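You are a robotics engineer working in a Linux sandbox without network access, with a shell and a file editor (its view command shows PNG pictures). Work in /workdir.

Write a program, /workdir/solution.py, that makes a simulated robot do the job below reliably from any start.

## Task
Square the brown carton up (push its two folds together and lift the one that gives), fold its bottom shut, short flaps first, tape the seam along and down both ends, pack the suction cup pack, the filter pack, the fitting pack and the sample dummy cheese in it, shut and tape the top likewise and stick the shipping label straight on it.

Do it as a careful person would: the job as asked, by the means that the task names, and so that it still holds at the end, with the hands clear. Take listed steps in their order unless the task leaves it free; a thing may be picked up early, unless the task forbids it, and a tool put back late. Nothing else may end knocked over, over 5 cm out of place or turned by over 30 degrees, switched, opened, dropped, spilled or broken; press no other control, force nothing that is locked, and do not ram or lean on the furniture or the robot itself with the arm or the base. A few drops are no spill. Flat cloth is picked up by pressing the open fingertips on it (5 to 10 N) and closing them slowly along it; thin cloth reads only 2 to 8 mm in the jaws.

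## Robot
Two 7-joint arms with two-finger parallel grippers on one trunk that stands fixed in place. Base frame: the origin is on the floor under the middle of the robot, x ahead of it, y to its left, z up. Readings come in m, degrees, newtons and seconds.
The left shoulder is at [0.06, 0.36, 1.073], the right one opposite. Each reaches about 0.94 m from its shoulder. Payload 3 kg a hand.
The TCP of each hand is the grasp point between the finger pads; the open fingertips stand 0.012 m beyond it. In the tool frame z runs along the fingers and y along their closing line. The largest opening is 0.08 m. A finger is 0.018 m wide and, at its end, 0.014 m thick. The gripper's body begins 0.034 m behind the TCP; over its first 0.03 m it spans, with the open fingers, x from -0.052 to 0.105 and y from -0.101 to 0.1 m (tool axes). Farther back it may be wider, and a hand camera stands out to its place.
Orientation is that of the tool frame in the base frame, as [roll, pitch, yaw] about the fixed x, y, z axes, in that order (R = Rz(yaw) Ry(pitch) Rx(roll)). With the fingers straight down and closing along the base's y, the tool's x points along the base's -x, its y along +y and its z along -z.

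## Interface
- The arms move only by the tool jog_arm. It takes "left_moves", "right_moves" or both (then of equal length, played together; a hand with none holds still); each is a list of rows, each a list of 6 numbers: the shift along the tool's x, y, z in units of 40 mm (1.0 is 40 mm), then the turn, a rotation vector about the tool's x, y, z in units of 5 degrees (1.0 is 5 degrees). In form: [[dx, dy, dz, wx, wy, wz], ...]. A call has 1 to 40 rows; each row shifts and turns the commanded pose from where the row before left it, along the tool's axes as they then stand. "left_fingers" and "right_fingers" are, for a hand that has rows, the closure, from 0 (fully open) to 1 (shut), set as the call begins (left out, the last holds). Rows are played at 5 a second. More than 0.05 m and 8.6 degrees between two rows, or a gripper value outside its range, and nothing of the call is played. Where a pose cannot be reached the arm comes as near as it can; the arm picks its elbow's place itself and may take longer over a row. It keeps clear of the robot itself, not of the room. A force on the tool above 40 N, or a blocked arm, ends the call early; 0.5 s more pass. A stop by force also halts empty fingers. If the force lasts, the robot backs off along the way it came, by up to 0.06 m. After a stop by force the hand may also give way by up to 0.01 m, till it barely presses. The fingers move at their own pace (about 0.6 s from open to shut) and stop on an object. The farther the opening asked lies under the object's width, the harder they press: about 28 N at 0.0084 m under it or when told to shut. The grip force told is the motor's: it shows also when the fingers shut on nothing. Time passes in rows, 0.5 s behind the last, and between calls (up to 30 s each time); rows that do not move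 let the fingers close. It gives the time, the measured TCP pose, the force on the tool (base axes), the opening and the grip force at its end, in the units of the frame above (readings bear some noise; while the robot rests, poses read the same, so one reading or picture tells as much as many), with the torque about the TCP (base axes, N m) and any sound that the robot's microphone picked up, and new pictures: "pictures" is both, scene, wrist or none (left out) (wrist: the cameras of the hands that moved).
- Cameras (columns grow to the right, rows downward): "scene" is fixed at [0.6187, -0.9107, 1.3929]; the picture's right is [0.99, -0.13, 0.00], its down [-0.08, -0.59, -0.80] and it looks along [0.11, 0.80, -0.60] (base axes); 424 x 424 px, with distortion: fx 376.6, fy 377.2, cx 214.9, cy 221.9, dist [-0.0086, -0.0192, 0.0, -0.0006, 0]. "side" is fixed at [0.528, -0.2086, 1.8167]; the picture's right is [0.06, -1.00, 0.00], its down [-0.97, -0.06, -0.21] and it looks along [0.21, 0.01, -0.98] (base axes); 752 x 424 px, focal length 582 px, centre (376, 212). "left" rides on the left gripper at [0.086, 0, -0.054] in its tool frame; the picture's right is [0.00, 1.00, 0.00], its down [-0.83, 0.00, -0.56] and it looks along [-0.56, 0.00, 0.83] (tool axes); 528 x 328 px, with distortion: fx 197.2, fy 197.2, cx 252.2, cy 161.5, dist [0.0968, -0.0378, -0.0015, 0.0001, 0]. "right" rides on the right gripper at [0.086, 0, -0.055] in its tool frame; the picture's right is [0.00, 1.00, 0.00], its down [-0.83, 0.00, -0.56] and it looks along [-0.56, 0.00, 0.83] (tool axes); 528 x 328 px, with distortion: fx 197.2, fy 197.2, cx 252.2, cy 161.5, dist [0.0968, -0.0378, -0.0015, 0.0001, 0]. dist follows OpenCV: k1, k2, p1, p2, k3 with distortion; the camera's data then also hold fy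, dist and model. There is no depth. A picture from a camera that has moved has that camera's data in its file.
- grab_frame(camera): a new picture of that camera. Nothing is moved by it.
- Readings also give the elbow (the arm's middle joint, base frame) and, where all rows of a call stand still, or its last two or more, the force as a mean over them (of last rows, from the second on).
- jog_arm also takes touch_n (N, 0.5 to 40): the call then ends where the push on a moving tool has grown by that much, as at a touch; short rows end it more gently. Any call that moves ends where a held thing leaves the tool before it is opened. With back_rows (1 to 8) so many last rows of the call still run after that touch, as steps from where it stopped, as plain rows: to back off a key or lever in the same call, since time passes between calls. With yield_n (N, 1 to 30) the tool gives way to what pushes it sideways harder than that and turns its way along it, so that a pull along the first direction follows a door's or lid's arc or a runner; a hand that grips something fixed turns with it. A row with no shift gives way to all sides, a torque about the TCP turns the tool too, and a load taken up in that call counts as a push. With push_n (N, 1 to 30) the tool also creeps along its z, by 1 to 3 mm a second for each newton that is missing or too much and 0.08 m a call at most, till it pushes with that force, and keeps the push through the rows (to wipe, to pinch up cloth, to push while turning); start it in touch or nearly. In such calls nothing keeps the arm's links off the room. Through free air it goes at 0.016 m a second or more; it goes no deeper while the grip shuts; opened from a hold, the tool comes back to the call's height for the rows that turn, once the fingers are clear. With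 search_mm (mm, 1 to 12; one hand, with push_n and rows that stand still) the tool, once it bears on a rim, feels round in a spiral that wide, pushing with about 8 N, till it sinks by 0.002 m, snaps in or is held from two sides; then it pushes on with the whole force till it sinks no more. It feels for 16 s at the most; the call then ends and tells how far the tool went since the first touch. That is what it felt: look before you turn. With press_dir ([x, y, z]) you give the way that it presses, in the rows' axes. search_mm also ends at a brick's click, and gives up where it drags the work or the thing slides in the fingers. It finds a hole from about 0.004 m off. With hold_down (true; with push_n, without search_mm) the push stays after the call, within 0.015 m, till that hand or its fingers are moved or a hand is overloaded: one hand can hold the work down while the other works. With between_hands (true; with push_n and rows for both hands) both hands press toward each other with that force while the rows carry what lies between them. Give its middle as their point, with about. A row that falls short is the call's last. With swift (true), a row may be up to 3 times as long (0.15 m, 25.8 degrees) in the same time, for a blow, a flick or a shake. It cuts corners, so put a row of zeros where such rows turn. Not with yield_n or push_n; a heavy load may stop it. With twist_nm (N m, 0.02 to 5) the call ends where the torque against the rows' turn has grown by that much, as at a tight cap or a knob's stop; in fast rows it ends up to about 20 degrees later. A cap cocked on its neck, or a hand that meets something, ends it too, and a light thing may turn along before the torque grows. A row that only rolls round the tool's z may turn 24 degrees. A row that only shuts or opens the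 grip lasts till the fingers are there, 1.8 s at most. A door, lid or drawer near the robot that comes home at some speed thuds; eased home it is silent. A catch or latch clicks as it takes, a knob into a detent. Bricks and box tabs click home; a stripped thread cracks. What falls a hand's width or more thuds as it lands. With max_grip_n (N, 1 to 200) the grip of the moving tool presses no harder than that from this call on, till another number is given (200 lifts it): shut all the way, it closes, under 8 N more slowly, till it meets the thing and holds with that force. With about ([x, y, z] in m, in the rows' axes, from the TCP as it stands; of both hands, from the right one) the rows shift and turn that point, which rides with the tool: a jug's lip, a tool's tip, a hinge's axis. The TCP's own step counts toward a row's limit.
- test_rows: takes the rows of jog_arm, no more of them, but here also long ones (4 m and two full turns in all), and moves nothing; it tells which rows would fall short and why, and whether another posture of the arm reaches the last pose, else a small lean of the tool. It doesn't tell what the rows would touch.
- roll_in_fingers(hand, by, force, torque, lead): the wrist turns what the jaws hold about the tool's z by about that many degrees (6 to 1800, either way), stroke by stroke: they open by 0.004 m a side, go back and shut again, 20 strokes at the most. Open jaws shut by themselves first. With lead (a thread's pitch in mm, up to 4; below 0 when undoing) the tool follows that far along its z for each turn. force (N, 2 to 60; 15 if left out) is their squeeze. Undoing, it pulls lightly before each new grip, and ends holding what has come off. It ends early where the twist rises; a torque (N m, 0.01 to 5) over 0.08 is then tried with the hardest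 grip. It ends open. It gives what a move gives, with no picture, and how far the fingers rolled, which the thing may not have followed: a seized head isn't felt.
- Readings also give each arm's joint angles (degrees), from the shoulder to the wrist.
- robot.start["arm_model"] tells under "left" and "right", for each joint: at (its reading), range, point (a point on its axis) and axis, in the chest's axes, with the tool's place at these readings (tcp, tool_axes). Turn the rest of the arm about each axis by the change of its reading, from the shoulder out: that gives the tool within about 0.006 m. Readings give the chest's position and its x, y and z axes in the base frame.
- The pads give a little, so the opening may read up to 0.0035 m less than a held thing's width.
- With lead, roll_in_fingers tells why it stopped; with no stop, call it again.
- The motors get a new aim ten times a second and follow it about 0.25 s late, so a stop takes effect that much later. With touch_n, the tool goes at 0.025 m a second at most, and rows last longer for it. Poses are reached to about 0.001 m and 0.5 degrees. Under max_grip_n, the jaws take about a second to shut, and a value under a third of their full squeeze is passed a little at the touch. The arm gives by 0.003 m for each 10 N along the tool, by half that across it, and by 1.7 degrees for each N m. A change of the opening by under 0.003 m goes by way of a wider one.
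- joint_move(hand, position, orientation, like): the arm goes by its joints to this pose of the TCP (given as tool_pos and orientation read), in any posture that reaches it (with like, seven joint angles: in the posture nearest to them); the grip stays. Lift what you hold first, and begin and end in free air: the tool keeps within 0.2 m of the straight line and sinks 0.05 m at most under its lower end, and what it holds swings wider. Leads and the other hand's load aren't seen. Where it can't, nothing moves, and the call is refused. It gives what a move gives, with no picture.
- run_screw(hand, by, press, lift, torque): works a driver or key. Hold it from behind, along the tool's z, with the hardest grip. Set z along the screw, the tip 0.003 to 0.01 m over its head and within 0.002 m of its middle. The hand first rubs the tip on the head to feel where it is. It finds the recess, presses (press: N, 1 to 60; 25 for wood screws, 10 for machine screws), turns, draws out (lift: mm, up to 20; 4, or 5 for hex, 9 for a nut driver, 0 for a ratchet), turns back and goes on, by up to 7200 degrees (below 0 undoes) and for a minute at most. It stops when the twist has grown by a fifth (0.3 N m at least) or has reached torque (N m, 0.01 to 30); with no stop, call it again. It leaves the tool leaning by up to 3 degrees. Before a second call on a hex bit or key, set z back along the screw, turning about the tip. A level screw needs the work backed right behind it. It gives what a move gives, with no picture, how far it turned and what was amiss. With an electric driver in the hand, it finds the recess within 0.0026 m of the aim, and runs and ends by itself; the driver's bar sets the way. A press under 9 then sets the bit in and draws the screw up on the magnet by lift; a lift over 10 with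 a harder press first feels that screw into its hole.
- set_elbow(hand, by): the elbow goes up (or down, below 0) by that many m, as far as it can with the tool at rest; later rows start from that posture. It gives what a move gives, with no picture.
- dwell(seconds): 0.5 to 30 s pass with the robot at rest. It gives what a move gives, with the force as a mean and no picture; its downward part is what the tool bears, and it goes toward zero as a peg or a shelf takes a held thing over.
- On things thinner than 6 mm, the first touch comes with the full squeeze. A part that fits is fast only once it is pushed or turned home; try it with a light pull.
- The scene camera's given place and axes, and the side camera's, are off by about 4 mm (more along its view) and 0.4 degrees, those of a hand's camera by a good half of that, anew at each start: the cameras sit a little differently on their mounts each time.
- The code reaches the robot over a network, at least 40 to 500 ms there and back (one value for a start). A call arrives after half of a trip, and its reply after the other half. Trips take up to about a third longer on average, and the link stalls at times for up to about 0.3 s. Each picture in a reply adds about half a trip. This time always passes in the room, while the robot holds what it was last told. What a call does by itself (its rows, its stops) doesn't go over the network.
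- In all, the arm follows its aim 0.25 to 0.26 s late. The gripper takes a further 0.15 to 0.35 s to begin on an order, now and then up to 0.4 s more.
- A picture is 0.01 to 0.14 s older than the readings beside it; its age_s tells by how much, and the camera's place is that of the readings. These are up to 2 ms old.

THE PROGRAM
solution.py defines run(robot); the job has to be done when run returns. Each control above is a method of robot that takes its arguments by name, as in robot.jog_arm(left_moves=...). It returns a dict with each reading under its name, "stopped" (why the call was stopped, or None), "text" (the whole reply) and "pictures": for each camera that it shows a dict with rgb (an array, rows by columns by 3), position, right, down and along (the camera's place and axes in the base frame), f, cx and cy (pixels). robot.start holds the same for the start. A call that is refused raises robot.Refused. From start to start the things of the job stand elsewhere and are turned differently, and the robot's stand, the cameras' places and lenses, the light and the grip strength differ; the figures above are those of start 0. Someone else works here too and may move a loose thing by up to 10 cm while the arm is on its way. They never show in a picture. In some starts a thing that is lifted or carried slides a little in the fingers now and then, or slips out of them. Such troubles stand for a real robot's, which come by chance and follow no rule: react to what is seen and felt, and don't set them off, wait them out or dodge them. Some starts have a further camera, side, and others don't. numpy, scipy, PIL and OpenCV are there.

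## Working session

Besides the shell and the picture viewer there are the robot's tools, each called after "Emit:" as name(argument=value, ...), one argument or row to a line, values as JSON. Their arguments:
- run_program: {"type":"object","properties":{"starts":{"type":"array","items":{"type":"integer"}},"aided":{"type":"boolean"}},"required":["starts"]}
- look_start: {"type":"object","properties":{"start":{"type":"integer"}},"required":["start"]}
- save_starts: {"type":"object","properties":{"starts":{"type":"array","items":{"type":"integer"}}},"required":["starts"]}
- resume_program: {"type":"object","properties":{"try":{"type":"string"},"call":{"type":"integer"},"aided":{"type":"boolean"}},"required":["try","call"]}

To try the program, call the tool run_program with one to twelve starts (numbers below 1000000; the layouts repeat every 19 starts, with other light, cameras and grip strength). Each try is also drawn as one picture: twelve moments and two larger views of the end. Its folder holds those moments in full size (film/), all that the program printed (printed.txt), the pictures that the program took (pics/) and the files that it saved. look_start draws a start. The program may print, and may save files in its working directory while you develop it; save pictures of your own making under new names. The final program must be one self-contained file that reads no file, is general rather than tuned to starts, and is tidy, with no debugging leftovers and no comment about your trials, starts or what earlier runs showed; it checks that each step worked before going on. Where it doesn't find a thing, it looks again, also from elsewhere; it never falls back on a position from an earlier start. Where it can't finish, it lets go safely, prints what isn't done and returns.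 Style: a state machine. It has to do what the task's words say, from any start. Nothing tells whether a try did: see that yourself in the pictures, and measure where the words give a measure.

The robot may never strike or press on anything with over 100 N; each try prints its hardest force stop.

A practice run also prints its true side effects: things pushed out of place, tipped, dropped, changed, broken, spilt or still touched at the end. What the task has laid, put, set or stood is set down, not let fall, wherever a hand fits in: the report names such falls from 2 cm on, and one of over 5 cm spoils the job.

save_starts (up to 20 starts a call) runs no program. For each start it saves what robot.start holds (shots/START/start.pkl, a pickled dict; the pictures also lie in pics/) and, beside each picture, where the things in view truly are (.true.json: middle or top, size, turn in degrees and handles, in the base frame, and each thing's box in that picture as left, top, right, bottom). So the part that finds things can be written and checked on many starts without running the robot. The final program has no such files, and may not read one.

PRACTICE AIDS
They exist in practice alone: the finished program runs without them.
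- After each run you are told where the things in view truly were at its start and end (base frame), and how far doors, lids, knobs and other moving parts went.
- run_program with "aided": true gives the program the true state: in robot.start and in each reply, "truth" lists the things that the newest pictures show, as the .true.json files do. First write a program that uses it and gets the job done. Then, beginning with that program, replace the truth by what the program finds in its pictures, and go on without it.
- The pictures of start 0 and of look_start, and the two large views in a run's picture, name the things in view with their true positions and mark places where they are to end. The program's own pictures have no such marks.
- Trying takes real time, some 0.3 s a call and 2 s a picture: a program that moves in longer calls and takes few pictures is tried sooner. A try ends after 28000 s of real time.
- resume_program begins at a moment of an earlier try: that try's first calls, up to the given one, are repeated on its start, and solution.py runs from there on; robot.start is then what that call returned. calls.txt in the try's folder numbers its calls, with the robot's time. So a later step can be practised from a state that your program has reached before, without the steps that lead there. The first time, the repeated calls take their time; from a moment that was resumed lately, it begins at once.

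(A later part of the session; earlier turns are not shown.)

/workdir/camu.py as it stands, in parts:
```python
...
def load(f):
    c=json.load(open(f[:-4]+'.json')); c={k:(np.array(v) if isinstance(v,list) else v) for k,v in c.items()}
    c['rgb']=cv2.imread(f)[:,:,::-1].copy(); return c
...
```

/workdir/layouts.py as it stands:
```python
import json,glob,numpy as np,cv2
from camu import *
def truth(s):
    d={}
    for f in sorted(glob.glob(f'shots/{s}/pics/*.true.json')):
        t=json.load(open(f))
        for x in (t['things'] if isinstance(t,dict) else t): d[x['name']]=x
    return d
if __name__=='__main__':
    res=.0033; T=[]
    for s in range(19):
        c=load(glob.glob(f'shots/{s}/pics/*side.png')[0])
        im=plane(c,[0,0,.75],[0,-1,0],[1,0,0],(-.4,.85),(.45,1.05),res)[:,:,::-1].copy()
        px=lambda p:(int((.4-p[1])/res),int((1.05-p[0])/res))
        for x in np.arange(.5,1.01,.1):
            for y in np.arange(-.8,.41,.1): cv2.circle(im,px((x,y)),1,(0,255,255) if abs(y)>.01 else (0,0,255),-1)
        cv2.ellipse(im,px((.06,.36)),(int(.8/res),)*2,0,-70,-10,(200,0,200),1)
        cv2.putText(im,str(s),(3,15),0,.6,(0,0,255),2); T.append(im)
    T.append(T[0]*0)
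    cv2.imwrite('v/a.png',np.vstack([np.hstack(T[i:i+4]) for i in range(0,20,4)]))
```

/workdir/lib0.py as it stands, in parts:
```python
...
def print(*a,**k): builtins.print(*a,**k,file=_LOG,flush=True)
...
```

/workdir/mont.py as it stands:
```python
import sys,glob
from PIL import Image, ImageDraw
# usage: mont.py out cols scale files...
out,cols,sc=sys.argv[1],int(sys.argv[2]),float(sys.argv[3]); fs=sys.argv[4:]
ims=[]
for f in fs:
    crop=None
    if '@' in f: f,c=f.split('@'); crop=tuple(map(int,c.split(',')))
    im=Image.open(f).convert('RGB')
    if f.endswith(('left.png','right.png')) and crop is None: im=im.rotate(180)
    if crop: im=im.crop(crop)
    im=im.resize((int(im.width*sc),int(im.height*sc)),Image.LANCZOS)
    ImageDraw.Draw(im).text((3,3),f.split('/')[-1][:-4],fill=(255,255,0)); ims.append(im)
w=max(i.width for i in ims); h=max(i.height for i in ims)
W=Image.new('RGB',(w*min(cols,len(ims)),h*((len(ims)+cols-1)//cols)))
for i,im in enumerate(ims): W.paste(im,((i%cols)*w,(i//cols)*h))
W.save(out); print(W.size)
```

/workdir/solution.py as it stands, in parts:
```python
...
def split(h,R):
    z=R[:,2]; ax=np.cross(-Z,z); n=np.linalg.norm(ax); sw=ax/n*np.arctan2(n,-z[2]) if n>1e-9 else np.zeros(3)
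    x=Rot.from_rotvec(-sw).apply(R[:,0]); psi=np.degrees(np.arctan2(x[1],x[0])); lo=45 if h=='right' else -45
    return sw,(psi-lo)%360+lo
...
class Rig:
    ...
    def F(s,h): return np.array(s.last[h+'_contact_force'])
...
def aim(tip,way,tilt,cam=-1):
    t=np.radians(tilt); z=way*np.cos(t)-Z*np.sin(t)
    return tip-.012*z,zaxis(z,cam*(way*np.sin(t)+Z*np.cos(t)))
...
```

```bash
cd /workdir; cat runs/0[12][0-9]_start2/log.txt runs/03*_start2/log.txt | grep -E '>>|STOP' | cut -c1-260 | sed 's/[0-9.]\+/N/g' | sort | uniq -c | sort -rn | head -20; for r in 018 019 020; do cut -c1-170 runs/${r}_start2/log.txt | grep -v '>>' | head -12; done; python - <<'E'
import pickle
d=pickle.load(open('/workdir/shots/2/start.pkl','rb')); print(list(d)); print(d['arm_model']['left']['point'],d['arm_model']['right']['point'][:2]); print(d['chest position'])
for s in range(19):
    d=pickle.load(open(f'/workdir/shots/{s}/start.pkl','rb')); print(s,d['arm_model']['left']['point'][1],d['chest position'],d['left_joint angles'][1],d['right_joint angles'][1],end=' | ')
E
```

```text
     13    >> heard: rip
     11    >> stops so far: N, the hardest at N N
     10    >> right hand out of reach, approached as far as the arm can: row N (row N: joint N, N at its end (N is at the shoulder); short by N m and N degrees)
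      9    >> right hand out of reach, approached as far as the arm can: row N (row N: the arm is stretched; short by N m and N degrees)
      9    >> left hand out of reach, approached as far as the arm can: row N (row N: joint N at its end (N is at the shoulder); short by N m and N degrees)
      7 STOP stopped in row N (right hand): the force on the tool changed by as much as was asked; the 
      5    >> left hand out of reach, approached as far as the arm can: row N (row N: the arm is stretched; short by N m and N degrees)
      4 STOP stopped in row N (right hand): the force on the tool changed by as much as was asked; the
      2 STOP stopped in row N (left hand): the force on the tool changed by as much as was asked; the c
      2    >> heard: rip, rip
      1 STOP stopped in row N (right hand): the force on the tool passed its limit at N N (the reading
      1 STOP stopped in row N (left hand): the force on the tool passed its limit at N N (the readings
      1    >> right hand out of reach, approached as far as the arm can: row N (row N: the arm would meet the other arm; short by N m and N degrees)
      1    >> left hand out of reach, approached as far as the arm can: row N (row N: the arm would meet the other arm; short by N m and N degrees)
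      1    >> heard: snap
[ 0.655 -0.152  0.906] -89.0
[pinch] [0.7321, -0.1522, 0.9741] F[0.1, 1.1, 0.0] T[0.0, 0.03, 0.04] w0.003 Fl[0.5, -1.4, 0.0]
    truth [0.692, -0.092, 0.864] 179.0 90 bb=0 bt=0 bw=90 fb=1 lb=67 lt=-1 lw=90 rb=67 rt=0 rw=90
    truth [0.692, -0.092, 0.864] 179.0 90 bb=0 bt=0 bw=90 fb=1 lb=67 lt=-1 lw=90 rb=67 rt=0 rw=90
[ 0.69  -0.169  0.906] 179.0
[] t=241.1 stop=None
    l [0.6903, -0.0737, 0.973] [-179.8, 60.2, 90.3] F [1.4, 0.8, 0.8] T [-0.02, 0.03, 0.02] w 0.0 20.4 q [-7.4, 46.8, 45.3, 92.1, 45.8, 34.2, -104.9]
    r [0.6902, -0.2636, 0.974] [-179.6, 60.2, -89.8] F [0.4, -0.1, 0.2] T [0.03, -0.03, 0.01] w 0.0003 20.3 q [10.3, 29.1, -18.9, 102.7, 70.5, 80.8, -131.2]
5 [-0.5  2.1  1.9] [-0.4 -3.2  0.2]    truth [0.691, -0.091, 0.864] 180.0 90 bb=5 bt=0 bw=91 fb=5 ft=1 lb=67 lw=89 rb=67 rt=0 rw=89
10 [-0.7  8.9  0.8] [ 1.2 -8.8 -0.4]    truth [0.693, -0.092, 0.864] 179.0 90 bb=7 bt=0 bw=90 fb=7 ft=1 lb=67 lw=90 rb=67 rt=0 rw=90
15 [-1.3 15.7  1.7] [  0.6 -15.9   1.8]    truth [0.695, -0.092, 0.864] 178.0 90 bb=7 bt=0 bw=90 fb=7 ft=1 lb=67 lw=90 rb=67 rt=0 rw=90
20 [-2.8 23.8  1.8] [  2.2 -23.4   2.2]    truth [0.697, -0.092, 0.864] 178.0 90 bb=7 bt=0 bw=90 fb=7 ft=0 lb=68 lw=90 rb=68 rt=0 rw=90
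in [-0.4  0.6  0.1] [-0.4  0.  -0.2]    truth [0.692, -0.092, 0.864] 179.0 90 bb=0 bt=0 bw=90 fb=1 ft=1 lb=67 lw=90 rb=67 rt=0 rw=90
spread [ 0.1 -0.5  5.3] [-1.   0.5  4.7]    truth [0.69, -0.095, 0.864] 179.0 90 bb=-108 bt=1 bw=91 fb=-108 ft=0 lb=67 lt=-1 lw=89 rb=67 rw=89
free [ 0.5 -0.1 -0.6] [-0.3 -0.8 -0.6]    truth [0.691, -0.095, 0.864] 179.0 90 bb=-56 bt=1 bw=91 fb=-56 ft=0 lb=67 lt=-1 lw=89 rb=67 rw=89
hold [0.7 0.6 0.7] [ 0.  -0.1  3.5]    truth [0.691, -0.095, 0.864] 179.0 90 bb=-56 bt=1 bw=91 fb=-56 lb=95 lt=-1 lw=89 rb=94 rt=0 rw=89
l0 [-0.2  1.7 -0.3] [-0.7 -2.6  2.7]    truth [0.69, -0.095, 0.869] 179.0 92 bb=-56 bt=-1 bw=91 fb=-4 lb=96 lt=-1 lw=89 rb=95 rt=0 rw=89
l60 [0.9 3.6 3.6] [ 0.7 -1.3  2.8]    truth [0.69, -0.097, 0.864] 179.0 90 bb=-56 bt=3 bw=91 fb=55 ft=0 lb=95 lt=-1 lw=89 rb=94 rt=0 rw=89
l90 [0.4 2.7 5.2] [-0.6 -2.6  3. ]    truth [0.69, -0.096, 0.864] 179.0 90 bb=-56 bt=3 bw=91 fb=85 ft=1 lb=95 lt=-1 lw=89 rb=94 rt=0 rw=89
r [ 1.2 -0.1  3.8] [-0.7  0.7  0.1]    truth [0.69, -0.097, 0.864] 179.0 90 bb=-56 bt=3 bw=91 fb=86 ft=0 lb=90 lw=89 rb=89 rt=0 rw=89
r0 [0.6 0.6 3.8] [ 0.2 -1.7 -1.2]    truth [0.69, -0.096, 0.864] 180.0 89 bb=-2 bt=1 bw=91 fb=87 ft=-1 lb=90 lt=-1 lw=89 rb=90 rt=0 rw=89
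r90 [0.  0.1 4.5] [-1.2 -1.   6.3]    truth [0.69, -0.091, 0.864] -180.0 90 bb=86 bt=-1 bw=91 fb=86 ft=4 lb=90 lt=-1 lw=89 rb=90 rt=0 rw=89
[ 0.691 -0.168  0.912] [1. 0. 0.]
str [-0.5  0.1  2.7] [ 0.3 -0.2  4.7]    truth [0.695, -0.091, 0.864] 180.0 90 bb=87 bt=-1 bw=92 fb=80 lb=89 lw=88 rb=90 rt=0 rw=88
hold [-2.8  0.2 16.5] [ 0.2 -0.2 -0.1]    truth [0.695, -0.091, 0.864] 180.0 90 bb=90 bt=0 bw=92 fb=90 lb=90 lw=88 rb=90 rt=0 rw=88
[ 0.6038 -0.1678  0.9282]
['stopped', 'text', 'time', 'left_tool_pos', 'left_orientation', 'left_contact_force', 'left_ft_torque', 'left_grip_width', 'left_grasp_force', 'left_joint angles', 'left_elbow', 'right_tool_pos', 'right_orientation', 'right_contact_force', 'right_ft_torque', 'right_grip_width', 'right_grasp_force', 'right_joint angles', 'right_elbow', 'chest position', 'chest axes', 'pictures', 'arm_model']
[[0.06, 0.36, 0.0], [0.06, 0.36, 0.0], [-0.0056, 0.3696, 0.309], [0.0725, 0.3496, 0.3262], [0.4298, 0.2627, 0.1881], [0.4298, 0.2627, 0.1881], [0.5154, 0.2424, 0.0811]] [[0.06, -0.36, 0.0], [0.06, -0.36, 0.0]]
[0.0001, -0.0002, 1.0727]
0 [0.06, 0.36, 0.0] [0.0, 0.0, 1.0731] -3.9 -10.4 | 1 [0.06, 0.36, 0.0] [0.0, -0.0002, 1.073] 20.0 -5.5 | 2 [0.06, 0.36, 0.0] [0.0001, -0.0002, 1.0727] -12.1 -16.9 | 3 [0.06, 0.36, 0.0] [0.0001, 0.0, 1.0732] 5.4 -19.7 | 4 [0.06, 0.36, 0.0] [-0.0001, 0.0001, 1.0729] 6.8 0.4 | 5 [0.06, 0.36, 0.0] [0.0001, 0.0001, 1.073] -21.2 -1.7 | 6 [0.06, 0.36, 0.0] [-0.0002, 0.0, 1.0731] -7.0 2.7 | 7 [0.06, 0.36, 0.0] [-0.0, 0.0, 1.0731] 7.8 -16.7 | 8 [0.06, 0.36, 0.0] [0.0001, -0.0001, 1.0729] 19.0 -29.2 | 9 [0.06, 0.36, 0.0] [-0.0001, 0.0, 1.0729] -15.9 5.1 | 10 [0.06, 0.36, 0.0] [-0.0001, -0.0001, 1.0729] 18.9 -1.3 | 11 [0.06, 0.36, 0.0] [0.0, -0.0001, 1.0731] 20.9 -7.1 | 12 [0.06, 0.36, 0.0] [-0.0001, -0.0,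 1.0731] 8.7 -5.4 | 13 [0.06, 0.36, 0.0] [0.0001, 0.0, 1.073] 4.9 6.5 | 14 [0.06, 0.36, 0.0] [0.0, 0.0001, 1.073] -16.8 -27.9 | 15 [0.06, 0.36, 0.0] [0.0002, -0.0001, 1.0729] -2.6 1.2 | 16 [0.06, 0.36, 0.0] [0.0001, -0.0, 1.073] -1.7 -17.5 | 17 [0.06, 0.36, 0.0] [0.0002, 0.0001, 1.0729] 6.8 7.6 | 18 [0.06, 0.36, 0.0] [-0.0002, 0.0001, 1.0731] -11.6 -18.1 | 
```

```bash
mkdir -p /workdir/src && cd /workdir && cat > src/p1_arms.py <<'E'
"""Squares up a flat carton, shuts and tapes its bottom, packs it, shuts and tapes its top and labels it.

The job is a state machine (class Job). Lengths are in metres, angles in degrees, forces in newtons,
and all places are in the base frame.
"""
from typing import NamedTuple

import cv2
import numpy as np
from scipy.optimize import least_squares
from scipy.spatial.transform import Rotation

X, Y, Z = np.eye(3)
HANDS = ("left", "right")
SIDE = {"left": 1, "right": -1}
OTHER = {"left": "right", "right": "left"}
OPENING = 0.08
TIP = 0.012


class Setback(Exception):
    """A step did not work out."""


# ---------------------------------------------------------------- geometry

def sin(angle):
    return np.sin(np.radians(angle))


def cos(angle):
    return np.cos(np.radians(angle))


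def norm(v):
    return float(np.linalg.norm(v))


def unit(v):
    return np.asarray(v, float) / norm(v)


def rot(axis, angle):
    return Rotation.from_rotvec(unit(axis) * np.radians(angle)).as_matrix()


def heading(angle):
    return np.array([cos(angle), sin(angle), 0.0])


def azimuth(v):
    return float(np.degrees(np.arctan2(v[1], v[0])))


def wrap(angle, period=360.0):
    return (angle + period / 2) % period - period / 2


def at_height(p, z):
    return np.array([p[0], p[1], z], float)


def frame(z, x_hint):
    """Tool axes with the fingers along z and the camera's side (x) as near to x_hint as can be."""
    z = unit(z)
    x = unit(x_hint - z * (x_hint @ z))
    return np.column_stack([x, np.cross(z, x), z])


class Pose(NamedTuple):
    p: np.ndarray
    R: np.ndarray

    def shifted(self, d):
        return Pose(self.p + d, self.R)

    def up(self, h):
        return self.shifted(h * Z)

    def at_height(self, z):
        return Pose(at_height(self.p, z), self.R)

    def turned(self, R, about):
        return Pose(about + R @ (self.p - about), R @ self.R)

    @property
    def tip(self):
        return self.p + TIP * self.R[:, 2]


def pointing(tip, way, dip):
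    """Fingertips at tip, pointing along the level direction way and dipped, the camera behind or below."""
    z = way * cos(dip) - Z * sin(dip)
    return Pose(tip - TIP * z, frame(z, -way * sin(dip) - Z * cos(dip)))


def looking(eye, target, behind):
    """The pose that puts the hand's camera at eye, aimed at target, on the hand's side named by behind."""
    along = unit(target - eye)
    up = frame(along, behind)[:, 0]
    R = frame(0.83 * along + 0.56 * up, 0.83 * up - 0.56 * along)
    return Pose(eye - R @ np.array([0.086, 0.0, -0.0545]), R)


# ---------------------------------------------------------------- arms

class Arms:
    """Moves the two arms along lists of poses and keeps their newest readings."""

    STRETCH, WRIST_OFFSET, HAND_LENGTH = 0.712, 0.088, 0.21
    ROLL_RANGE = (-209.0, 119.0)

    def __init__(self, robot):
        self.robot = robot
        self.reply = robot.start
        self.heard = []
        chest = np.array(robot.start["chest position"])
        self.shoulder = {h: chest + np.array([0.06, 0.36 * SIDE[h], 0.0]) for h in HANDS}
        self.aim = {h: self.pose(h) for h in HANDS}

    def pose(self, hand):
        R = Rotation.from_euler("xyz", self.reply[hand + "_orientation"], degrees=True).as_matrix()
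        return Pose(np.array(self.reply[hand + "_tool_pos"], float), R)

    def force(self, hand):
        return np.array(self.reply[hand + "_contact_force"], float)

    def width(self, hand):
        return self.reply[hand + "_grip_width"]

    def joints(self, hand):
        return np.array(self.reply[hand + "_joint angles"], float)

    def slack(self, hand, pose):
        """How much farther the arm could stretch in this pose."""
        z = pose.R[:, 2]
        d = pose.p - self.HAND_LENGTH * z - self.shoulder[hand]
        along = d @ z
        return self.STRETCH - float(np.hypot(norm(d - along * z) - self.WRIST_OFFSET, along))

    def _swing_and_roll(self, hand, pose):
        """The lean of the fingers from straight down, and about the angle that the last joint takes."""
        z = pose.R[:, 2]
        axis = np.cross(-Z, z)
        swing = unit(axis) * np.arctan2(norm(axis), -z[2]) if norm(axis) > 1e-9 else np.zeros(3)
        spin = azimuth(Rotation.from_rotvec(-swing).apply(pose.R[:, 0]))
        roll = SIDE[hand] * (spin - 180 - azimuth(pose.p - self.shoulder[hand]))
        middle = np.mean(self.ROLL_RANGE)
        return swing, middle + wrap(roll - middle)

    def roll_margin(self, hand, pose):
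        roll = self._swing_and_roll(hand, pose)[1]
        return min(roll - self.ROLL_RANGE[0], self.ROLL_RANGE[1] - roll)

    def _between(self, hand, a, b, f):
        """A pose part of the way from a to b, turning the way round that the wrist allows."""
        p = a.p + (b.p - a.p) * f
        turn = Rotation.from_matrix(a.R.T @ b.R)
        if turn.magnitude() < 0.6:
            return Pose(p, a.R @ Rotation.from_rotvec(turn.as_rotvec() * f).as_matrix())
        (swing_a, roll_a), (swing_b, roll_b) = self._swing_and_roll(hand, a), self._swing_and_roll(hand, b)
        spin = SIDE[hand] * (roll_a + (roll_b - roll_a) * f) + 180 + azimuth(p - self.shoulder[hand])
        lean = Rotation.from_rotvec(swing_a + (swing_b - swing_a) * f).as_matrix()
        return Pose(p, lean @ frame(-Z, heading(spin)))

    def _rows_needed(self, hand, a, b, step, turn):
        axes = [self._between(hand, a, b, f).R for f in np.linspace(0, 1, 9)]
        angle = 8 * max(np.degrees(Rotation.from_matrix(r.T @ s).magnitude()) for r, s in zip(axes, axes[1:]))
        return max(1, int(np.ceil(max(norm(b.p - a.p) / step, angle / turn) - 0.02)))

    @staticmethod
    def _rows(start, poses):
        rows = []
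        for a, b in zip([start] + poses, poses):
            turn = np.degrees(Rotation.from_matrix(a.R.T @ b.R).as_rotvec())
            rows.append([float(v) for v in (*(a.R.T @ (b.p - a.p) / 0.04), *(turn / 5))])
        return rows

    def _take(self, reply):
        self.reply = reply
        for line in reply["text"].splitlines():
            if line.startswith("heard:"):
                self.heard += [sound.strip() for sound in line[6:].split(",")]

    def move(self, left=None, right=None, step=0.035, turn=7.5, lf=None, rf=None, **options):
        """Moves through the given poses, both hands in step. True if a touch that was asked for ended it."""
        ways = {h: [w] if isinstance(w, Pose) else list(w) for h, w in zip(HANDS, (left, right)) if w is not None}
        paths = {h: [self.aim[h]] for h in ways}
        for i in range(max(len(w) for w in ways.values())):
            legs = {h: (paths[h][-1], w[min(i, len(w) - 1)]) for h, w in ways.items()}
            count = max(self._rows_needed(h, *leg, step, turn) for h, leg in legs.items())
            for h, leg in legs.items():
                paths[h] += [self._between(h, *leg, j / count) for j in range(1, count + 1)]
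        for hand, closure in zip(HANDS, (lf, rf)):
            if closure is not None:
                options[hand + "_fingers"] = float(closure)
        for first in range(1, len(next(iter(paths.values()))), 40):
            part = {h: path[first:first + 40] for h, path in paths.items()}
            rows = {h + "_moves": self._rows(self.aim[h], poses) for h, poses in part.items()}
            self._take(self.robot.jog_arm(**rows, **options))
            stopped, short = self.reply["stopped"], "out of reach" in self.reply["text"]
            for h, poses in part.items():
                adrift = stopped or short or "push_n" in options
                self.aim[h] = self.pose(h) if adrift else poses[-1]
            if stopped and "touch_n" in options and "as was asked" in stopped:
                return True
            if stopped or short:
                raise Setback(stopped or "a pose was out of reach")
        return False

    def go(self, hand, way, closure=None, **options):
        return self.move(**{hand: way, hand[0] + "f": closure}, **options)

    def true_up(self, *hands):
        """Lets the next move start from the measured pose, which takes out what the arm was off by."""
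        for hand in hands:
            self.aim[hand] = self.pose(hand)

    def grip(self, hand, closure, **options):
        self.go(hand, [self.aim[hand]] * 4, closure, **options)
        return self.width(hand)

    def press(self, hand, force, rows=8, **options):
        """Presses straight down with this force."""
        way = [float(v) for v in self.aim[hand].R.T @ -Z]
        self.go(hand, [self.aim[hand]] * rows, push_n=force, press_dir=way, **options)

    def wound(self, hand):
        q = self.joints(hand)
        return q[1] < 0 or abs(q[0]) > 70 or abs(q[2]) > 70 or abs(q[4]) > 100

    def swing_to(self, hand, pose):
        """Goes to a pose by the joints, into the posture with the elbow up and nothing wound."""
        first = -SIDE[hand] * azimuth(pose.p - self.shoulder[hand])
        like = [first, 25.0, 0.0, 95.0, 0.0, 55.0, float(self._swing_and_roll(hand, pose)[1])]
        orientation = Rotation.from_matrix(pose.R).as_euler("xyz", degrees=True)
        self._take(self.robot.joint_move(hand=hand, position=[float(v) for v in pose.p],
                                         orientation=[float(v) for v in orientation], like=like))
        self.aim[hand] = self.pose(hand)
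        if self.reply["stopped"]:
            raise Setback(self.reply["stopped"])

    def look(self, camera):
        return Shot(self.robot.grab_frame(camera=camera)["pictures"][camera])

E
cat > src/dev0.py <<'E'

# ======== dev shim
import builtins, pickle, base64, time as _time, traceback
_LOG=open('log.txt','w')
np.set_printoptions(precision=4, suppress=True, linewidth=200)
def log(*a,**k): builtins.print(*a,**k,file=_LOG,flush=True)
def print(*a,**k): builtins.print(*a,**k); log('PRINT',*a,**k)
TRUTH={}
class Spy:
    def __init__(s,r):
        s.r=r; s.start=r.start; s.Refused=r.Refused; s.n=0; s.fresh={}; s.note(r.start); s.pic=0
    def note(s,o):
        t=o.get('truth')
        if t:
            s.fresh={x['name']:x for x in (t['things'] if isinstance(t,dict) else t)}; TRUTH.update(s.fresh)
    def __getattr__(s,name):
        f=getattr(s.r,name)
        def call(**k):
            s.n+=1
            try: o=f(**k)
            except s.r.Refused as e:
                log('#',s.n+BASE,name,'REFUSED',e); raise
            s.note(o)
            if name=='grab_frame':
                p=dict(o['pictures'][k['camera']]); p['truth']=s.fresh if o.get('truth') else {}
                p['rgb']=cv2.imencode('.png',np.ascontiguousarray(p['rgb']))[1]
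                p['caller']=[f.name for f in traceback.extract_stack()[-6:-1]]
                pickle.dump(p,open('shot_%03d_%s.pkl'%(s.n+BASE,k['camera']),'wb'))
                log('#',s.n+BASE,'look',k['camera'],p['caller'][-3:-1]); return o
            if 'time' not in o: return o
            hs=[h for h in HANDS if h+'_moves' in k or k.get('hand')==h] or HANDS
            who=[f for f in traceback.extract_stack()[:-1] if f.name not in ('move','go','grip','press','swing_to')][-1]
            out=f"# {s.n+BASE} {who.name}:{who.lineno} t={o['time']:.0f}"
            for h in hs:
                out+=' %s[%.3f %.3f %.3f] F[%.0f %.0f %.0f] w%.4f q[%s]'%(h[0].upper(),*o[h+'_tool_pos'],*o[h+'_contact_force'],o[h+'_grip_width'],' '.join('%.0f'%q for q in o[h+'_joint angles']))
            for l in o['text'].split('\n'):
                if l.startswith('heard') or 'out of reach' in l: out+=' >>'+l[:200]
            if o['stopped']: out+=' STOP '+('touch' if 'as was asked' in o['stopped'] else o['stopped'][:150])
            log(out); return o
        return call
BASE=0
def angles(arms,cam='scene'):
    arms.robot.fresh={}; arms.robot.grab_frame(camera=cam); new=arms.robot.fresh; c=new.get('brown carton',{})
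    log('    truth',c.get('centre'),c.get('yaw'),c.get('tilt'),*sorted(''.join(w[0] for w in k.split()[2:4])+'='+str(round(v['now'])) for k,v in new.items() if 'now' in v))
E
cat > src/t1.py <<'E'
class Shot:
    def __init__(s,p): s.p=p
def run(robot):
    a=Arms(Spy(robot)); T=.74
    V=lambda y,x=.66:pointing(np.array([x,y,1.07]),X,105)
    a.move(left=a.aim['left'].at_height(1.08),right=a.aim['right'].at_height(1.08),lf=0,rf=0)
    a.swing_to('right',V(-.6)); a.swing_to('left',V(.14)); a.look('left'); a.look('right')
    a.move(right=V(-.25)); a.look('right')
    c=TRUTH['brown carton']; u=heading(c['yaw']); v=np.cross(Z,u); c0=at_height(c['centre'],T)
    mid=c0+.075*u
    P=pointing(mid+.013*Z,v,90)
    a.move(right=[P.up(.1),P.up(.012)]); a.true_up('right')
    a.move(right=P.up(-.012),touch_n=3,step=.004); a.press('right',10); angles(a)
    P=a.aim['right']; goal=np.array([.65,-.29,P.p[2]])
    Q=Pose(goal,rot(Z,-90-c['yaw'])@P.R)
    a.move(right=Q,step=.01,turn=2.5,push_n=10); angles(a)
    a.move(right=a.aim['right'].up(.1)); angles(a)
    a.move(right=V(-.27)); a.look('right')
    a.move(right=looking(np.array([.68,-.58,1.05]),np.array([.74,-.58,.76]),-X)); a.look('right')
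    L=np.array(TRUTH['shipping label']['centre'])
    a.move(left=looking(L+[-.14,0.03,.17],L+[-.02,0,0],-X)); a.look('left')
    L=np.array(TRUTH['fitting pack']['centre'])
    a.move(left=pointing(L+[0,0,.14],X,90)); a.look('left')
E
cat src/p1_arms.py src/dev0.py src/t1.py > solution.py; python -m py_compile solution.py
```

```text
(no output)
```

Emit:
run_program(
  starts=[7,13,14],
  aided=true,
)

```text
start 7: the program ran to its end; ended at 32 s after 23 calls; force stops 0; side effects: none; picture: runs/034_start7/film.png
truly, at the start (base frame, m): brown carton middle [0.704, -0.207, 0.742], turned -58.0 degrees; suction cup pack middle [0.599, 0.212, 0.758], turned 96.0 degrees; brown carton inside top [0.668, -0.229, 0.818], turned -58.0 degrees; filter pack middle [0.658, -0.037, 0.76], turned 18.0 degrees; fitting pack middle [0.664, 0.085, 0.754], turned -16.0 degrees; sample dummy cheese middle [0.765, 0.033, 0.758], turned 11.0 degrees; shipping label middle [0.894, 0.159, 0.815], turned -115.0 degrees; brown carton left bottom flap middle [0.618, -0.225, 0.748], turned to 0.0 degrees (shut 90.0, open 0.0); brown carton front bottom flap middle [0.631, -0.253, 0.742], turned to 0.0 degrees (shut 90.0, open 0.0); brown carton left wall middle [0.688, -0.181, 0.748], turned to 2.0 degrees (shut 90.0, open 0.0); brown carton back bottom flap middle [0.711, -0.379, 0.751], turned to 0.0 degrees (shut 90.0, open 0.0); brown carton left top flap middle [0.757, -0.137, 0.748], turned to 0.0 degrees (shut 90.0, open 0.0); label feeder middle [0.917, 0.148, 0.777], turned -115.0 degrees; brown carton front top flap middle [0.777, -0.16, 0.742], turned to 0.0 degrees (shut 90.0, open 0.0); brown carton back wall middle [0.784, -0.333, 0.751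], turned to 178.0 degrees (shut 90.0, open 0.0)
truly, at the end (base frame, m): brown carton middle [0.652, -0.215, 0.742], turned -86.0 degrees; suction cup pack middle [0.599, 0.212, 0.758], turned 96.0 degrees; brown carton inside top [0.61, -0.218, 0.818], turned -86.0 degrees; filter pack middle [0.658, -0.037, 0.76], turned 18.0 degrees; fitting pack middle [0.664, 0.085, 0.754], turned -16.0 degrees; sample dummy cheese middle [0.765, 0.033, 0.758], turned 11.0 degrees; shipping label middle [0.894, 0.159, 0.815], turned -115.0 degrees; blue tape gun middle [0.761, -0.588, 0.769], turned 0.0 degrees; brown carton right top flap middle [0.746, -0.389, 0.744], turned to -0.0 degrees (shut 90.0, open 0.0); label feeder middle [0.917, 0.148, 0.777], turned -115.0 degrees; brown carton right wall middle [0.664, -0.395, 0.744], turned to 2.0 degrees (shut 90.0, open 0.0); brown carton back top flap middle [0.748, -0.359, 0.751], turned to 0.0 degrees (shut 90.0, open 0.0); brown carton back wall middle [0.662, -0.365, 0.751], turned to 178.0 degrees (shut 90.0, open 0.0); brown carton left wall middle [0.65, -0.185, 0.748], turned to 2.0 degrees (shut 90.0, open 0.0); brown carton left top flap middle [0.732, -0.179, 0.748], turned to 0.0 degrees (shut 90.0, open 0.0); brown carton right bottom flap middle [0.582, -0.4, 0.744], turned to 0.0 degrees (shut 90.0, open 0.0)
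truly, parts that move: brown carton left bottom flap turns from 90 (shut) to 0 (open) degrees: 0 at the start, 0 to 0 on the way, 0 at the end; brown carton front bottom flap turns from 90 (shut) to 0 (open) degrees: 0 at the start, 0 to 0.1 on the way, 0.1 at the end; brown carton left wall turns from 90 (shut) to 0 (open) degrees: 2 at the start, 2 to 2 on the way, 2 at the end; brown carton back bottom flap turns from 90 (shut) to 0 (open) degrees: 0 at the start, 0 to 0 on the way, 0 at the end; brown carton left top flap turns from 90 (shut) to 0 (open) degrees: 0 at the start, 0 to 0 on the way, 0 at the end; brown carton front top flap turns from 90 (shut) to 0 (open) degrees: 0 at the start, 0 to 0 on the way, 0 at the end; brown carton back wall turns from 90 (shut) to 0 (open) degrees: 178 at the start, 178 to 178 on the way, 178 at the end; brown carton back top flap turns from 90 (shut) to 0 (open) degrees: 0 at the start, 0 to 0 on the way, 0 at the end

start 13: the program ran to its end; ended at 29 s after 23 calls; force stops 0; side effects: none; picture: runs/034_start13/film.png
truly, at the start (base frame, m): brown carton middle [0.671, -0.153, 0.742], turned -91.0 degrees; suction cup pack middle [0.651, 0.007, 0.758], turned 170.0 degrees; brown carton inside top [0.629, -0.152, 0.818], turned -91.0 degrees; filter pack middle [0.662, 0.101, 0.76], turned 3.0 degrees; fitting pack middle [0.707, 0.179, 0.754], turned -33.0 degrees; sample dummy cheese middle [0.82, 0.076, 0.758], turned 52.0 degrees; shipping label middle [0.898, 0.205, 0.815], turned -73.0 degrees; brown carton back bottom flap middle [0.581, -0.301, 0.751], turned to 0.0 degrees (shut 90.0, open 0.0); brown carton back wall middle [0.668, -0.303, 0.751], turned to 178.0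 degrees (shut 90.0, open 0.0); brown carton front bottom flap middle [0.585, -0.151, 0.742], turned to 0.0 degrees (shut 90.0, open 0.0); brown carton left bottom flap middle [0.589, -0.121, 0.748], turned to 0.0 degrees (shut 90.0, open 0.0); brown carton left wall middle [0.672, -0.123, 0.748], turned to 2.0 degrees (shut 90.0, open 0.0); brown carton right bottom flap middle [0.584, -0.331, 0.744], turned to -0.0 degrees (shut 90.0, open 0.0); brown carton right wall middle [0.667, -0.333, 0.744], turned to 2.0 degrees (shut 90.0, open 0.0); brown carton back top flap middle [0.754, -0.305, 0.751], turned to 0.0 degrees (shut 90.0, open 0.0); brown carton left top flap middle [0.754, -0.125, 0.748], turned to 0.0 degrees (shut 90.0, open 0.0)
truly, at the end (base frame, m): brown carton middle [0.651, -0.212, 0.742], turned -90.0 degrees; suction cup pack middle [0.651, 0.007, 0.758], turned 170.0 degrees; brown carton inside top [0.609, -0.212, 0.818], turned -90.0 degrees; filter pack middle [0.662, 0.101, 0.76], turned 3.0 degrees; fitting pack middle [0.707, 0.179, 0.754], turned -33.0 degrees; sample dummy cheese middle [0.82, 0.076, 0.758], turned 52.0 degrees; shipping label middle [0.898, 0.205, 0.815], turned -73.0 degrees; blue tape gun middle [0.836, -0.547, 0.769], turned -4.0 degrees; label feeder middle [0.923, 0.212, 0.777], turned -73.0 degrees; brown carton right top flap middle [0.732, -0.393, 0.744], turned to -0.0 degrees (shut 90.0, open 0.0); brown carton right wall middle [0.65, -0.392, 0.744], turned to 2.0 degrees (shut 90.0, open 0.0); brown carton back top flap middle [0.736, -0.363, 0.751], turned to 0.0 degrees (shut 90.0, open 0.0); brown carton back wall middle [0.65, -0.362, 0.751], turned to 178.0 degrees (shut 90.0, open 0.0); brown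 carton right bottom flap middle [0.567, -0.392, 0.744], turned to -0.0 degrees (shut 90.0, open 0.0); brown carton back bottom flap middle [0.564, -0.362, 0.751], turned to 0.0 degrees (shut 90.0, open 0.0); small round dummy cheese middle [0.718, -0.882, 0.771], turned -69.0 degrees
truly, parts that move: brown carton back bottom flap turns from 90 (shut) to 0 (open) degrees: 0 at the start, 0 to 0 on the way, 0 at the end; brown carton back wall turns from 90 (shut) to 0 (open) degrees: 178 at the start, 178 to 178 on the way, 178 at the end; brown carton front bottom flap turns from 90 (shut) to 0 (open) degrees: 0 at the start, 0 to 0.1 on the way, 0.1 at the end; brown carton left bottom flap turns from 90 (shut) to 0 (open) degrees: 0 at the start, 0 to 0 on the way, 0 at the end; brown carton left wall turns from 90 (shut) to 0 (open) degrees: 2 at the start, 2 to 2 on the way, 2 at the end; brown carton right bottom flap turns from 90 (shut) to 0 (open) degrees: -0 at the start, -0 to -0 on the way, -0 at the end; brown carton right wall turns from 90 (shut) to 0 (open) degrees: 2 at the start, 2 to 2 on the way, 2 at the end; brown carton back top flap turns from 90 (shut) to 0 (open) degrees: 0 at the start, 0 to 0 on the way, 0 at the end

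start 14: the program crashed; ended at 35 s after 20 calls; force stops 0; side effects: none; picture: runs/034_start14/film.png
truly, at the start (base frame, m): brown carton middle [0.771, -0.292, 0.742], turned -80.0 degrees; suction cup pack middle [0.607, 0.098, 0.758], turned 118.0 degrees; brown carton inside top [0.73, -0.299, 0.818], turned -80.0 degrees; filter pack middle [0.666, -0.034, 0.76], turned 58.0 degrees; fitting pack middle [0.809, -0.08, 0.754], turned -12.0 degrees; sample dummy cheese middle [0.725, 0.051, 0.758], turned 159.0 degrees; shipping label middle [0.916, 0.072, 0.815], turned -99.0 degrees; brown carton left bottom flap middle [0.685, -0.277, 0.748], turned to 0.0 degrees (shut 90.0, open 0.0); brown carton front bottom flap middle [0.686, -0.307, 0.742], turned to 0.0 degrees (shut 90.0, open 0.0); brown carton back bottom flap middle [0.713, -0.455, 0.751], turned to 0.0 degrees (shut 90.0, open 0.0); brown carton right bottom flap middle [0.722, -0.484, 0.744], turned to -0.0 degrees (shut 90.0, open 0.0); brown carton left wall middle [0.766, -0.262, 0.748], turned to 2.0 degrees (shut 90.0, open 0.0)
truly, at the end (base frame, m): brown carton middle [0.656, -0.22, 0.742], turned -88.0 degrees; suction cup pack middle [0.607, 0.098, 0.758], turned 118.0 degrees; brown carton inside top [0.614, -0.222, 0.818], turned -88.0 degrees; filter pack middle [0.666, -0.034, 0.76], turned 58.0 degrees; fitting pack middle [0.809, -0.08, 0.754], turned -12.0 degrees; sample dummy cheese middle [0.725, 0.051, 0.758], turned 159.0 degrees; shipping label middle [0.916, 0.072, 0.815], turned -99.0 degrees; label feeder middle [0.942, 0.068, 0.777], turned -99.0 degrees; blue tape gun middle [0.858, -0.646, 0.769], turned -9.0 degrees;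 brown carton right top flap middle [0.745, -0.397, 0.744], turned to -0.0 degrees (shut 90.0, open 0.0); brown carton right wall middle [0.663, -0.4, 0.744], turned to 2.0 degrees (shut 90.0, open 0.0); brown carton back top flap middle [0.748, -0.366, 0.751], turned to 0.0 degrees (shut 90.0, open 0.0); brown carton back wall middle [0.662, -0.37, 0.751], turned to 178.0 degrees (shut 90.0, open 0.0); brown carton right bottom flap middle [0.581, -0.403, 0.744], turned to 0.0 degrees (shut 90.0, open 0.0); brown carton back bottom flap middle [0.576, -0.373, 0.751], turned to 0.0 degrees (shut 90.0, open 0.0); brown carton left top flap middle [0.737, -0.187, 0.748], turned to 0.0 degrees (shut 90.0, open 0.0)
truly, parts that move: brown carton left bottom flap turns from 90 (shut) to 0 (open) degrees: 0 at the start, 0 to 0 on the way, 0 at the end; brown carton front bottom flap turns from 90 (shut) to 0 (open) degrees: 0 at the start, 0 to 0.1 on the way, 0.1 at the end; brown carton back bottom flap turns from 90 (shut) to 0 (open) degrees: 0 at the start, 0 to 0 on the way, 0 at the end; brown carton right bottom flap turns from 90 (shut) to 0 (open) degrees: -0 at the start, -0 to -0 on the way, 0 at the end; brown carton left wall turns from 90 (shut) to 0 (open) degrees: 2 at the start, 2 to 2 on the way, 2 at the end; brown carton right wall turns from 90 (shut) to 0 (open) degrees: 2 at the start, 2 to 2 on the way, 2 at the end; brown carton back wall turns from 90 (shut) to 0 (open) degrees: 178 at the start, 178 to 178 on the way, 178 at the end; brown carton back top flap turns from 90 (shut) to 0 (open) degrees: 0 at the start, 0 to 0 on the way, 0 at the end
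Traceback (most recent call last):
  File "solution.py", line 310, in run
    a.move(left=looking(L+[-.14,0.03,.17],L+[-.02,0,0],-X)); a.look('left')
    ~~~~~~^^^^^^^^^^^^^^^^^^^^^^^^^^^^^^^^^^^^^^^^^^^^^^^^^
  File "solution.py", line 208, in move
    raise Setback(stopped or "a pose was out of reach")
<run_path>.Setback: a pose was out of reach
```

```bash
cd /workdir; for r in runs/03[456]*; do echo == $r; cat $r/log.txt | cut -c1-200; done; ls runs/034*/pics | head -20
```

```text
== runs/034_start13
# 1 run:295 t=1 L[0.579 0.181 1.080] F[1 1 -0] w0.0800 q[12 -0 7 117 0 63 19] R[0.626 -0.217 1.080] F[-0 0 -1] w0.0797 q[9 6 5 110 -0 64 14]
# 2 run:296 t=3 R[0.663 -0.601 1.081] F[-0 1 0] w0.0797 q[-14 28 -9 76 -1 90 -22]
# 3 run:296 t=5 L[0.663 0.139 1.082] F[0 0 -0] w0.0800 q[13 27 7 78 2 90 20]
# 4 look left ['<module>', 'run']
# 5 look right ['<module>', 'run']
# 6 run:297 t=8 R[0.664 -0.248 1.081] F[-1 0 -1] w0.0797 q[8 21 3 86 2 88 10]
# 7 look right ['<module>', 'run']
# 8 run:301 t=11 R[0.671 -0.229 0.774] F[0 0 0] w0.0797 q[12 40 0 108 -0 32 14]
# 9 run:302 t=13 R[0.670 -0.228 0.765] F[-1 -0 0] w0.0797 q[12 41 0 108 -0 31 14] STOP touch
# 10 run:302 t=15 R[0.670 -0.228 0.764] F[-2 -3 9] w0.0797 q[12 41 0 108 -0 31 14]
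# 11 look scene ['<module>', 'run']
    truth [0.671, -0.153, 0.742] -91.0 0 bb=0 bt=0 bw=178 fb=0 ft=0 lt=0 lw=2 rt=0 rw=2
# 12 run:305 t=17 R[0.651 -0.288 0.765] F[-1 3 11] w0.0800 q[7 37 0 116 -1 27 8]
# 13 look scene ['<module>', 'run']
    truth [0.652, -0.212, 0.742] -90.0 0 bb=0 bt=0 bw=178 fb=0 ft=0 lw=2 rb=0 rt=0 rw=2
# 14 run:306 t=19 R[0.650 -0.293 0.860] F[-0 -0 -0] w0.0798 q[6 25 0 118 -0 37 7]
# 15 look scene ['<module>', 'run']
    truth [0.651, -0.212, 0.742] -90.0 0 bb=0 bt=0 bw=178 fb=0 ft=0 lw=2 rb=0 rt=0 rw=2
# 16 run:307 t=21 R[0.663 -0.273 1.074] F[0 -0 -0] w0.0798 q[6 21 2 88 2 87 7]
# 17 look right ['<module>', 'run']
# 18 run:308 t=24 R[0.740 -0.583 0.958] F[0 -0 -0] w0.0798 q[-14 65 -6 29 -1 107 -18]
# 19 look right ['<module>', 'run']
# 20 run:310 t=27 L[0.845 0.225 0.934] F[-0 -0 0] w0.0800 q[4 58 6 50 5 71 6]
# 21 look left ['<module>', 'run']
# 22 run:312 t=29 L[0.705 0.179 0.906] F[-1 0 0] w0.0800 q[13 32 3 99 -2 50 17]
# 23 look left ['<module>', 'run']
== runs/034_start14
# 1 run:295 t=1 L[0.413 0.585 1.080] F[-0 -0 0] w0.0801 q[-29 -23 -3 141 -1 62 -32] R[0.422 -0.332 1.081] F[1 -0 -1] w0.0799 q[0 -34 4 150 2 64 2]
# 2 run:296 t=4 R[0.663 -0.600 1.082] F[0 -0 1] w0.0799 q[-13 28 -10 76 -1 90 -22]
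# 3 run:296 t=8 L[0.663 0.141 1.082] F[0 1 -0] w0.0801 q[14 26 6 78 2 90 19]
# 4 look left ['<module>', 'run']
# 5 look right ['<module>', 'run']
# 6 run:297 t=12 R[0.662 -0.249 1.084] F[1 -1 -0] w0.0799 q[8 21 2 86 2 88 10]
# 7 look right ['<module>', 'run']
# 8 run:301 t=15 R[0.783 -0.365 0.778] F[1 -1 0] w0.0799 q[-0 54 0 80 0 46 -10]
# 9 run:302 t=17 R[0.783 -0.366 0.765] F[1 0 -0] w0.0799 q[-1 55 0 80 0 45 -10] STOP touch
# 10 run:302 t=19 R[0.783 -0.366 0.765] F[-3 0 10] w0.0798 q[-0 55 -0 80 -0 45 -10]
# 11 look scene ['<module>', 'run']
    truth [0.772, -0.292, 0.742] -80.0 0 bb=0 bt=0 bw=178 fb=0 ft=0 lb=0 lw=2 rb=0 rw=2
# 12 run:305 t=24 R[0.651 -0.291 0.764] F[1 -2 8] w0.0799 q[9 37 -2 116 2 27 6]
# 13 look scene ['<module>', 'run']
    truth [0.656, -0.22, 0.742] -88.0 0 bb=0 bt=0 bw=178 fb=0 ft=0 lb=0 lw=2 rb=0 rw=2
# 14 run:306 t=26 R[0.649 -0.291 0.859] F[0 0 -1] w0.0799 q[9 25 -2 118 1 37 6]
# 15 look scene ['<module>', 'run']
    truth [0.656, -0.22, 0.742] -88.0 0 bb=0 bt=0 bw=178 fb=0 ft=0 lb=0 lw=2 rb=0 rw=2
# 16 run:307 t=28 R[0.662 -0.272 1.077] F[-0 2 0] w0.0799 q[8 20 -1 88 2 87 7]
# 17 look right ['<module>', 'run']
# 18 run:308 t=32 R[0.738 -0.581 0.960] F[1 -1 1] w0.0799 q[-13 62 -8 36 0 104 -18]
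# 19 look right ['<module>', 'run']
# 20 run:310 t=34 L[0.817 0.105 0.968] F[-0 0 0] w0.0801 q[15 68 6 26 3 87 17] >>left hand out of reach, approached as far as the arm can: row 7 (row 7: the arm is stretched; short by 0.028 m and 2.0 
== runs/034_start7
# 1 run:295 t=2 L[0.622 0.187 1.079] F[1 -0 -0] w0.0800 q[11 6 6 109 -1 64 18] R[0.464 -0.229 1.080] F[1 -0 0] w0.0802 q[10 -22 7 140 3 62 16]
# 2 run:296 t=4 R[0.663 -0.600 1.082] F[-1 0 1] w0.0802 q[-12 28 -12 76 -0 90 -22]
# 3 run:296 t=6 L[0.663 0.140 1.082] F[0 0 0] w0.0800 q[13 27 7 78 2 90 20]
# 4 look left ['<module>', 'run']
# 5 look right ['<module>', 'run']
# 6 run:297 t=9 R[0.663 -0.250 1.081] F[-1 -0 -1] w0.0802 q[10 21 -0 86 2 88 9]
# 7 look right ['<module>', 'run']
# 8 run:301 t=12 R[0.743 -0.271 0.777] F[-1 -0 0] w0.0802 q[5 48 3 92 -3 41 -22]
# 9 run:302 t=14 R[0.744 -0.271 0.765] F[0 -0 1] w0.0802 q[5 50 3 91 -3 40 -22] STOP touch
# 10 run:302 t=16 R[0.744 -0.271 0.764] F[-3 1 11] w0.0802 q[5 50 2 91 -4 40 -22]
# 11 look scene ['<module>', 'run']
    truth [0.704, -0.207, 0.742] -58.0 0 bb=0 bt=0 bw=178 fb=0 ft=0 lb=0 lt=0 lw=2
# 12 run:305 t=20 R[0.652 -0.290 0.765] F[4 -0 9] w0.0802 q[10 38 -4 115 4 27 4]
# 13 look scene ['<module>', 'run']
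    truth [0.652, -0.215, 0.742] -86.0 0 bb=0 bt=0 bw=178 fb=0 ft=0 lb=0 lw=2 rb=0 rw=2
# 14 run:306 t=21 R[0.650 -0.291 0.859] F[-0 1 -1] w0.0802 q[11 25 -4 118 3 37 4]
# 15 look scene ['<module>', 'run']
    truth [0.652, -0.215, 0.742] -86.0 0 bb=0 bt=0 bw=178 fb=0 ft=0 lb=0 lw=2 rb=0 rw=2
# 16 run:307 t=24 R[0.663 -0.272 1.076] F[-0 -1 -0] w0.0802 q[10 21 -4 87 3 88 7]
# 17 look right ['<module>', 'run']
# 18 run:308 t=27 R[0.738 -0.582 0.959] F[1 1 1] w0.0802 q[-13 62 -10 35 2 105 -19]
# 19 look right ['<module>', 'run']
# 20 run:310 t=29 L[0.841 0.180 0.932] F[0 1 0] w0.0800 q[8 58 7 49 4 70 10]
# 21 look left ['<module>', 'run']
# 22 run:312 t=31 L[0.664 0.085 0.907] F[-0 -1 0] w0.0800 q[21 30 4 101 -3 49 26]
# 23 look left ['<module>', 'run']
runs/034_start13/pics:
000_left.json
000_left.png
000_right.json
000_right.png
000_scene.json
000_scene.png
000_side.json
000_side.png
005_left.json
005_left.png
006_right.json
006_right.png
008_right.json
008_right.png
013_scene.json
013_scene.png
015_scene.json
015_scene.png
017_scene.json
```

```bash
cd /workdir; python mont.py v/a.png 3 1 runs/034_start13/pics/{005_left,008_right,006_right,020_right,022_left,024_left}.png runs/034_start7/pics/{005_left,008_right,020_right}.png runs/034_start14/pics/{005_left,008_right,006_right}.png; python - <<'E'
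from layouts import *
import collections
for s in range(19):
    t=truth(s); print(s,[(k,v.get('centre'),v.get('size')) for k,v in t.items() if not any(w in k for w in ('brown carton','pack','sample dummy','shipping','feeder','tape gun'))])
E
```

```text
0 []
1 []
2 []
3 []
4 []
5 []
6 []
7 []
8 []
9 []
10 []
11 []
12 []
13 []
14 []
15 []
16 []
17 []
18 []Traceback (most recent call last):
  File "/workdir/mont.py", line 9, in <module>
    im=Image.open(f).convert('RGB')
       ~~~~~~~~~~^^^
    fp = builtins.open(filename, "rb")
FileNotFoundError: [Errno 2] No such file or directory: 'runs/034_start13/pics/020_right.png'
```

View /workdir/v/a.png

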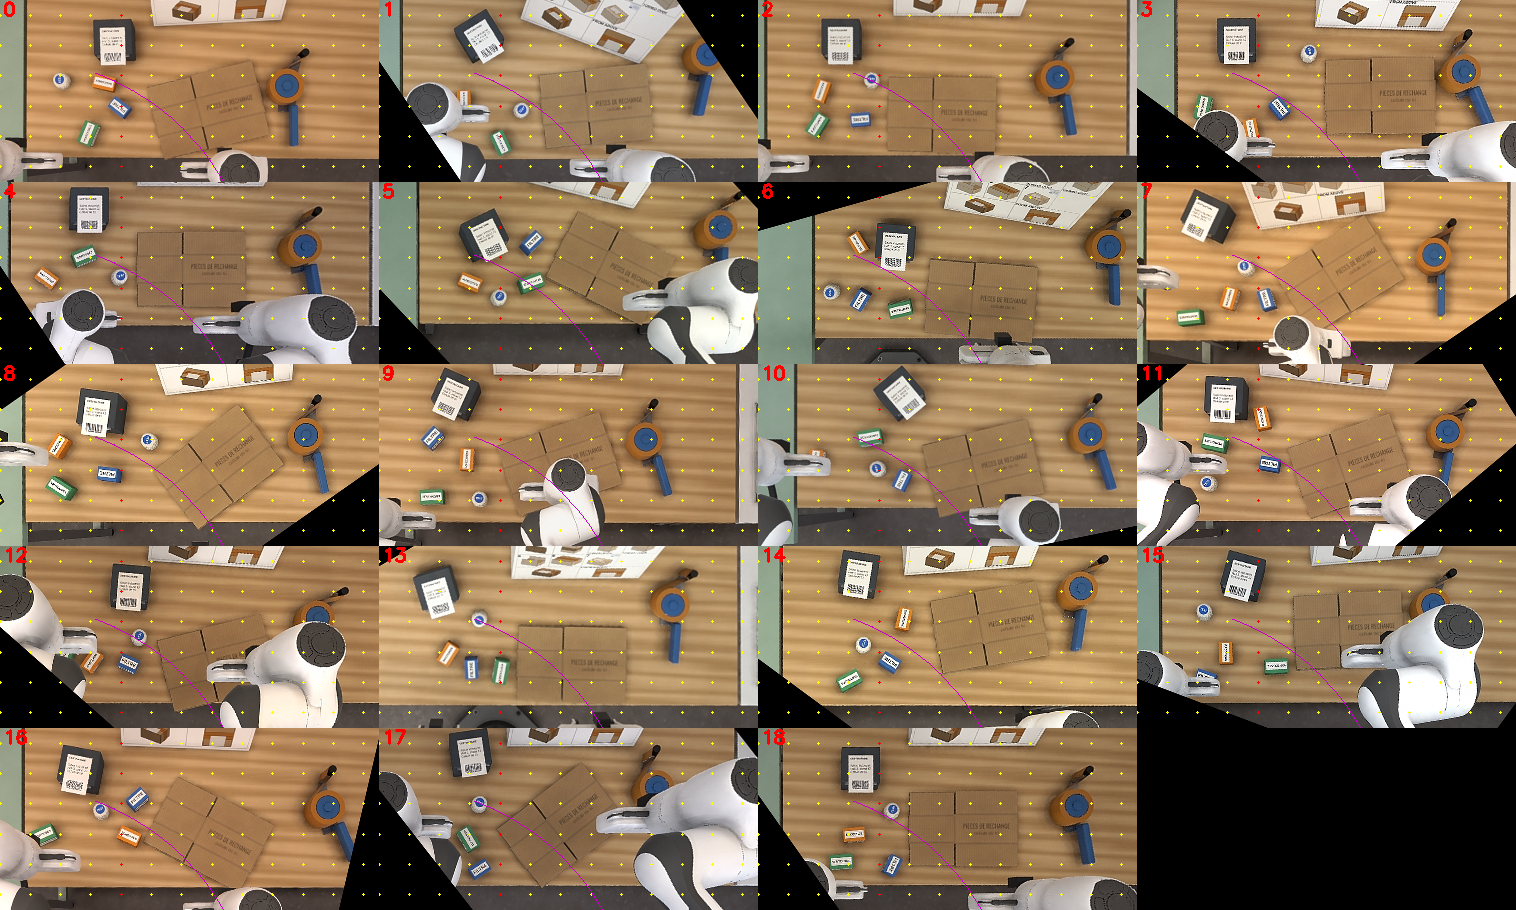

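```bash
cd /workdir; rm v/a.png; ls runs/034_start13/pics/*t.png | tr '\n' ' '; python mont.py v/a.png 3 1 $(ls runs/034_start13/pics/*t.png | sed -n '3p;4p;5p;7p;8p;9p') $(ls runs/034_start7/pics/*t.png | sed -n '3p;5p;7p') $(ls runs/034_start14/pics/*t.png | sed -n '3p;4p;5p')
```

```text
runs/034_start13/pics/000_left.png runs/034_start13/pics/000_right.png runs/034_start13/pics/005_left.png runs/034_start13/pics/006_right.png runs/034_start13/pics/008_right.png runs/034_start13/pics/019_right.png runs/034_start13/pics/022_right.png runs/034_start13/pics/024_left.png runs/034_start13/pics/026_left.png (1584, 1312)
```

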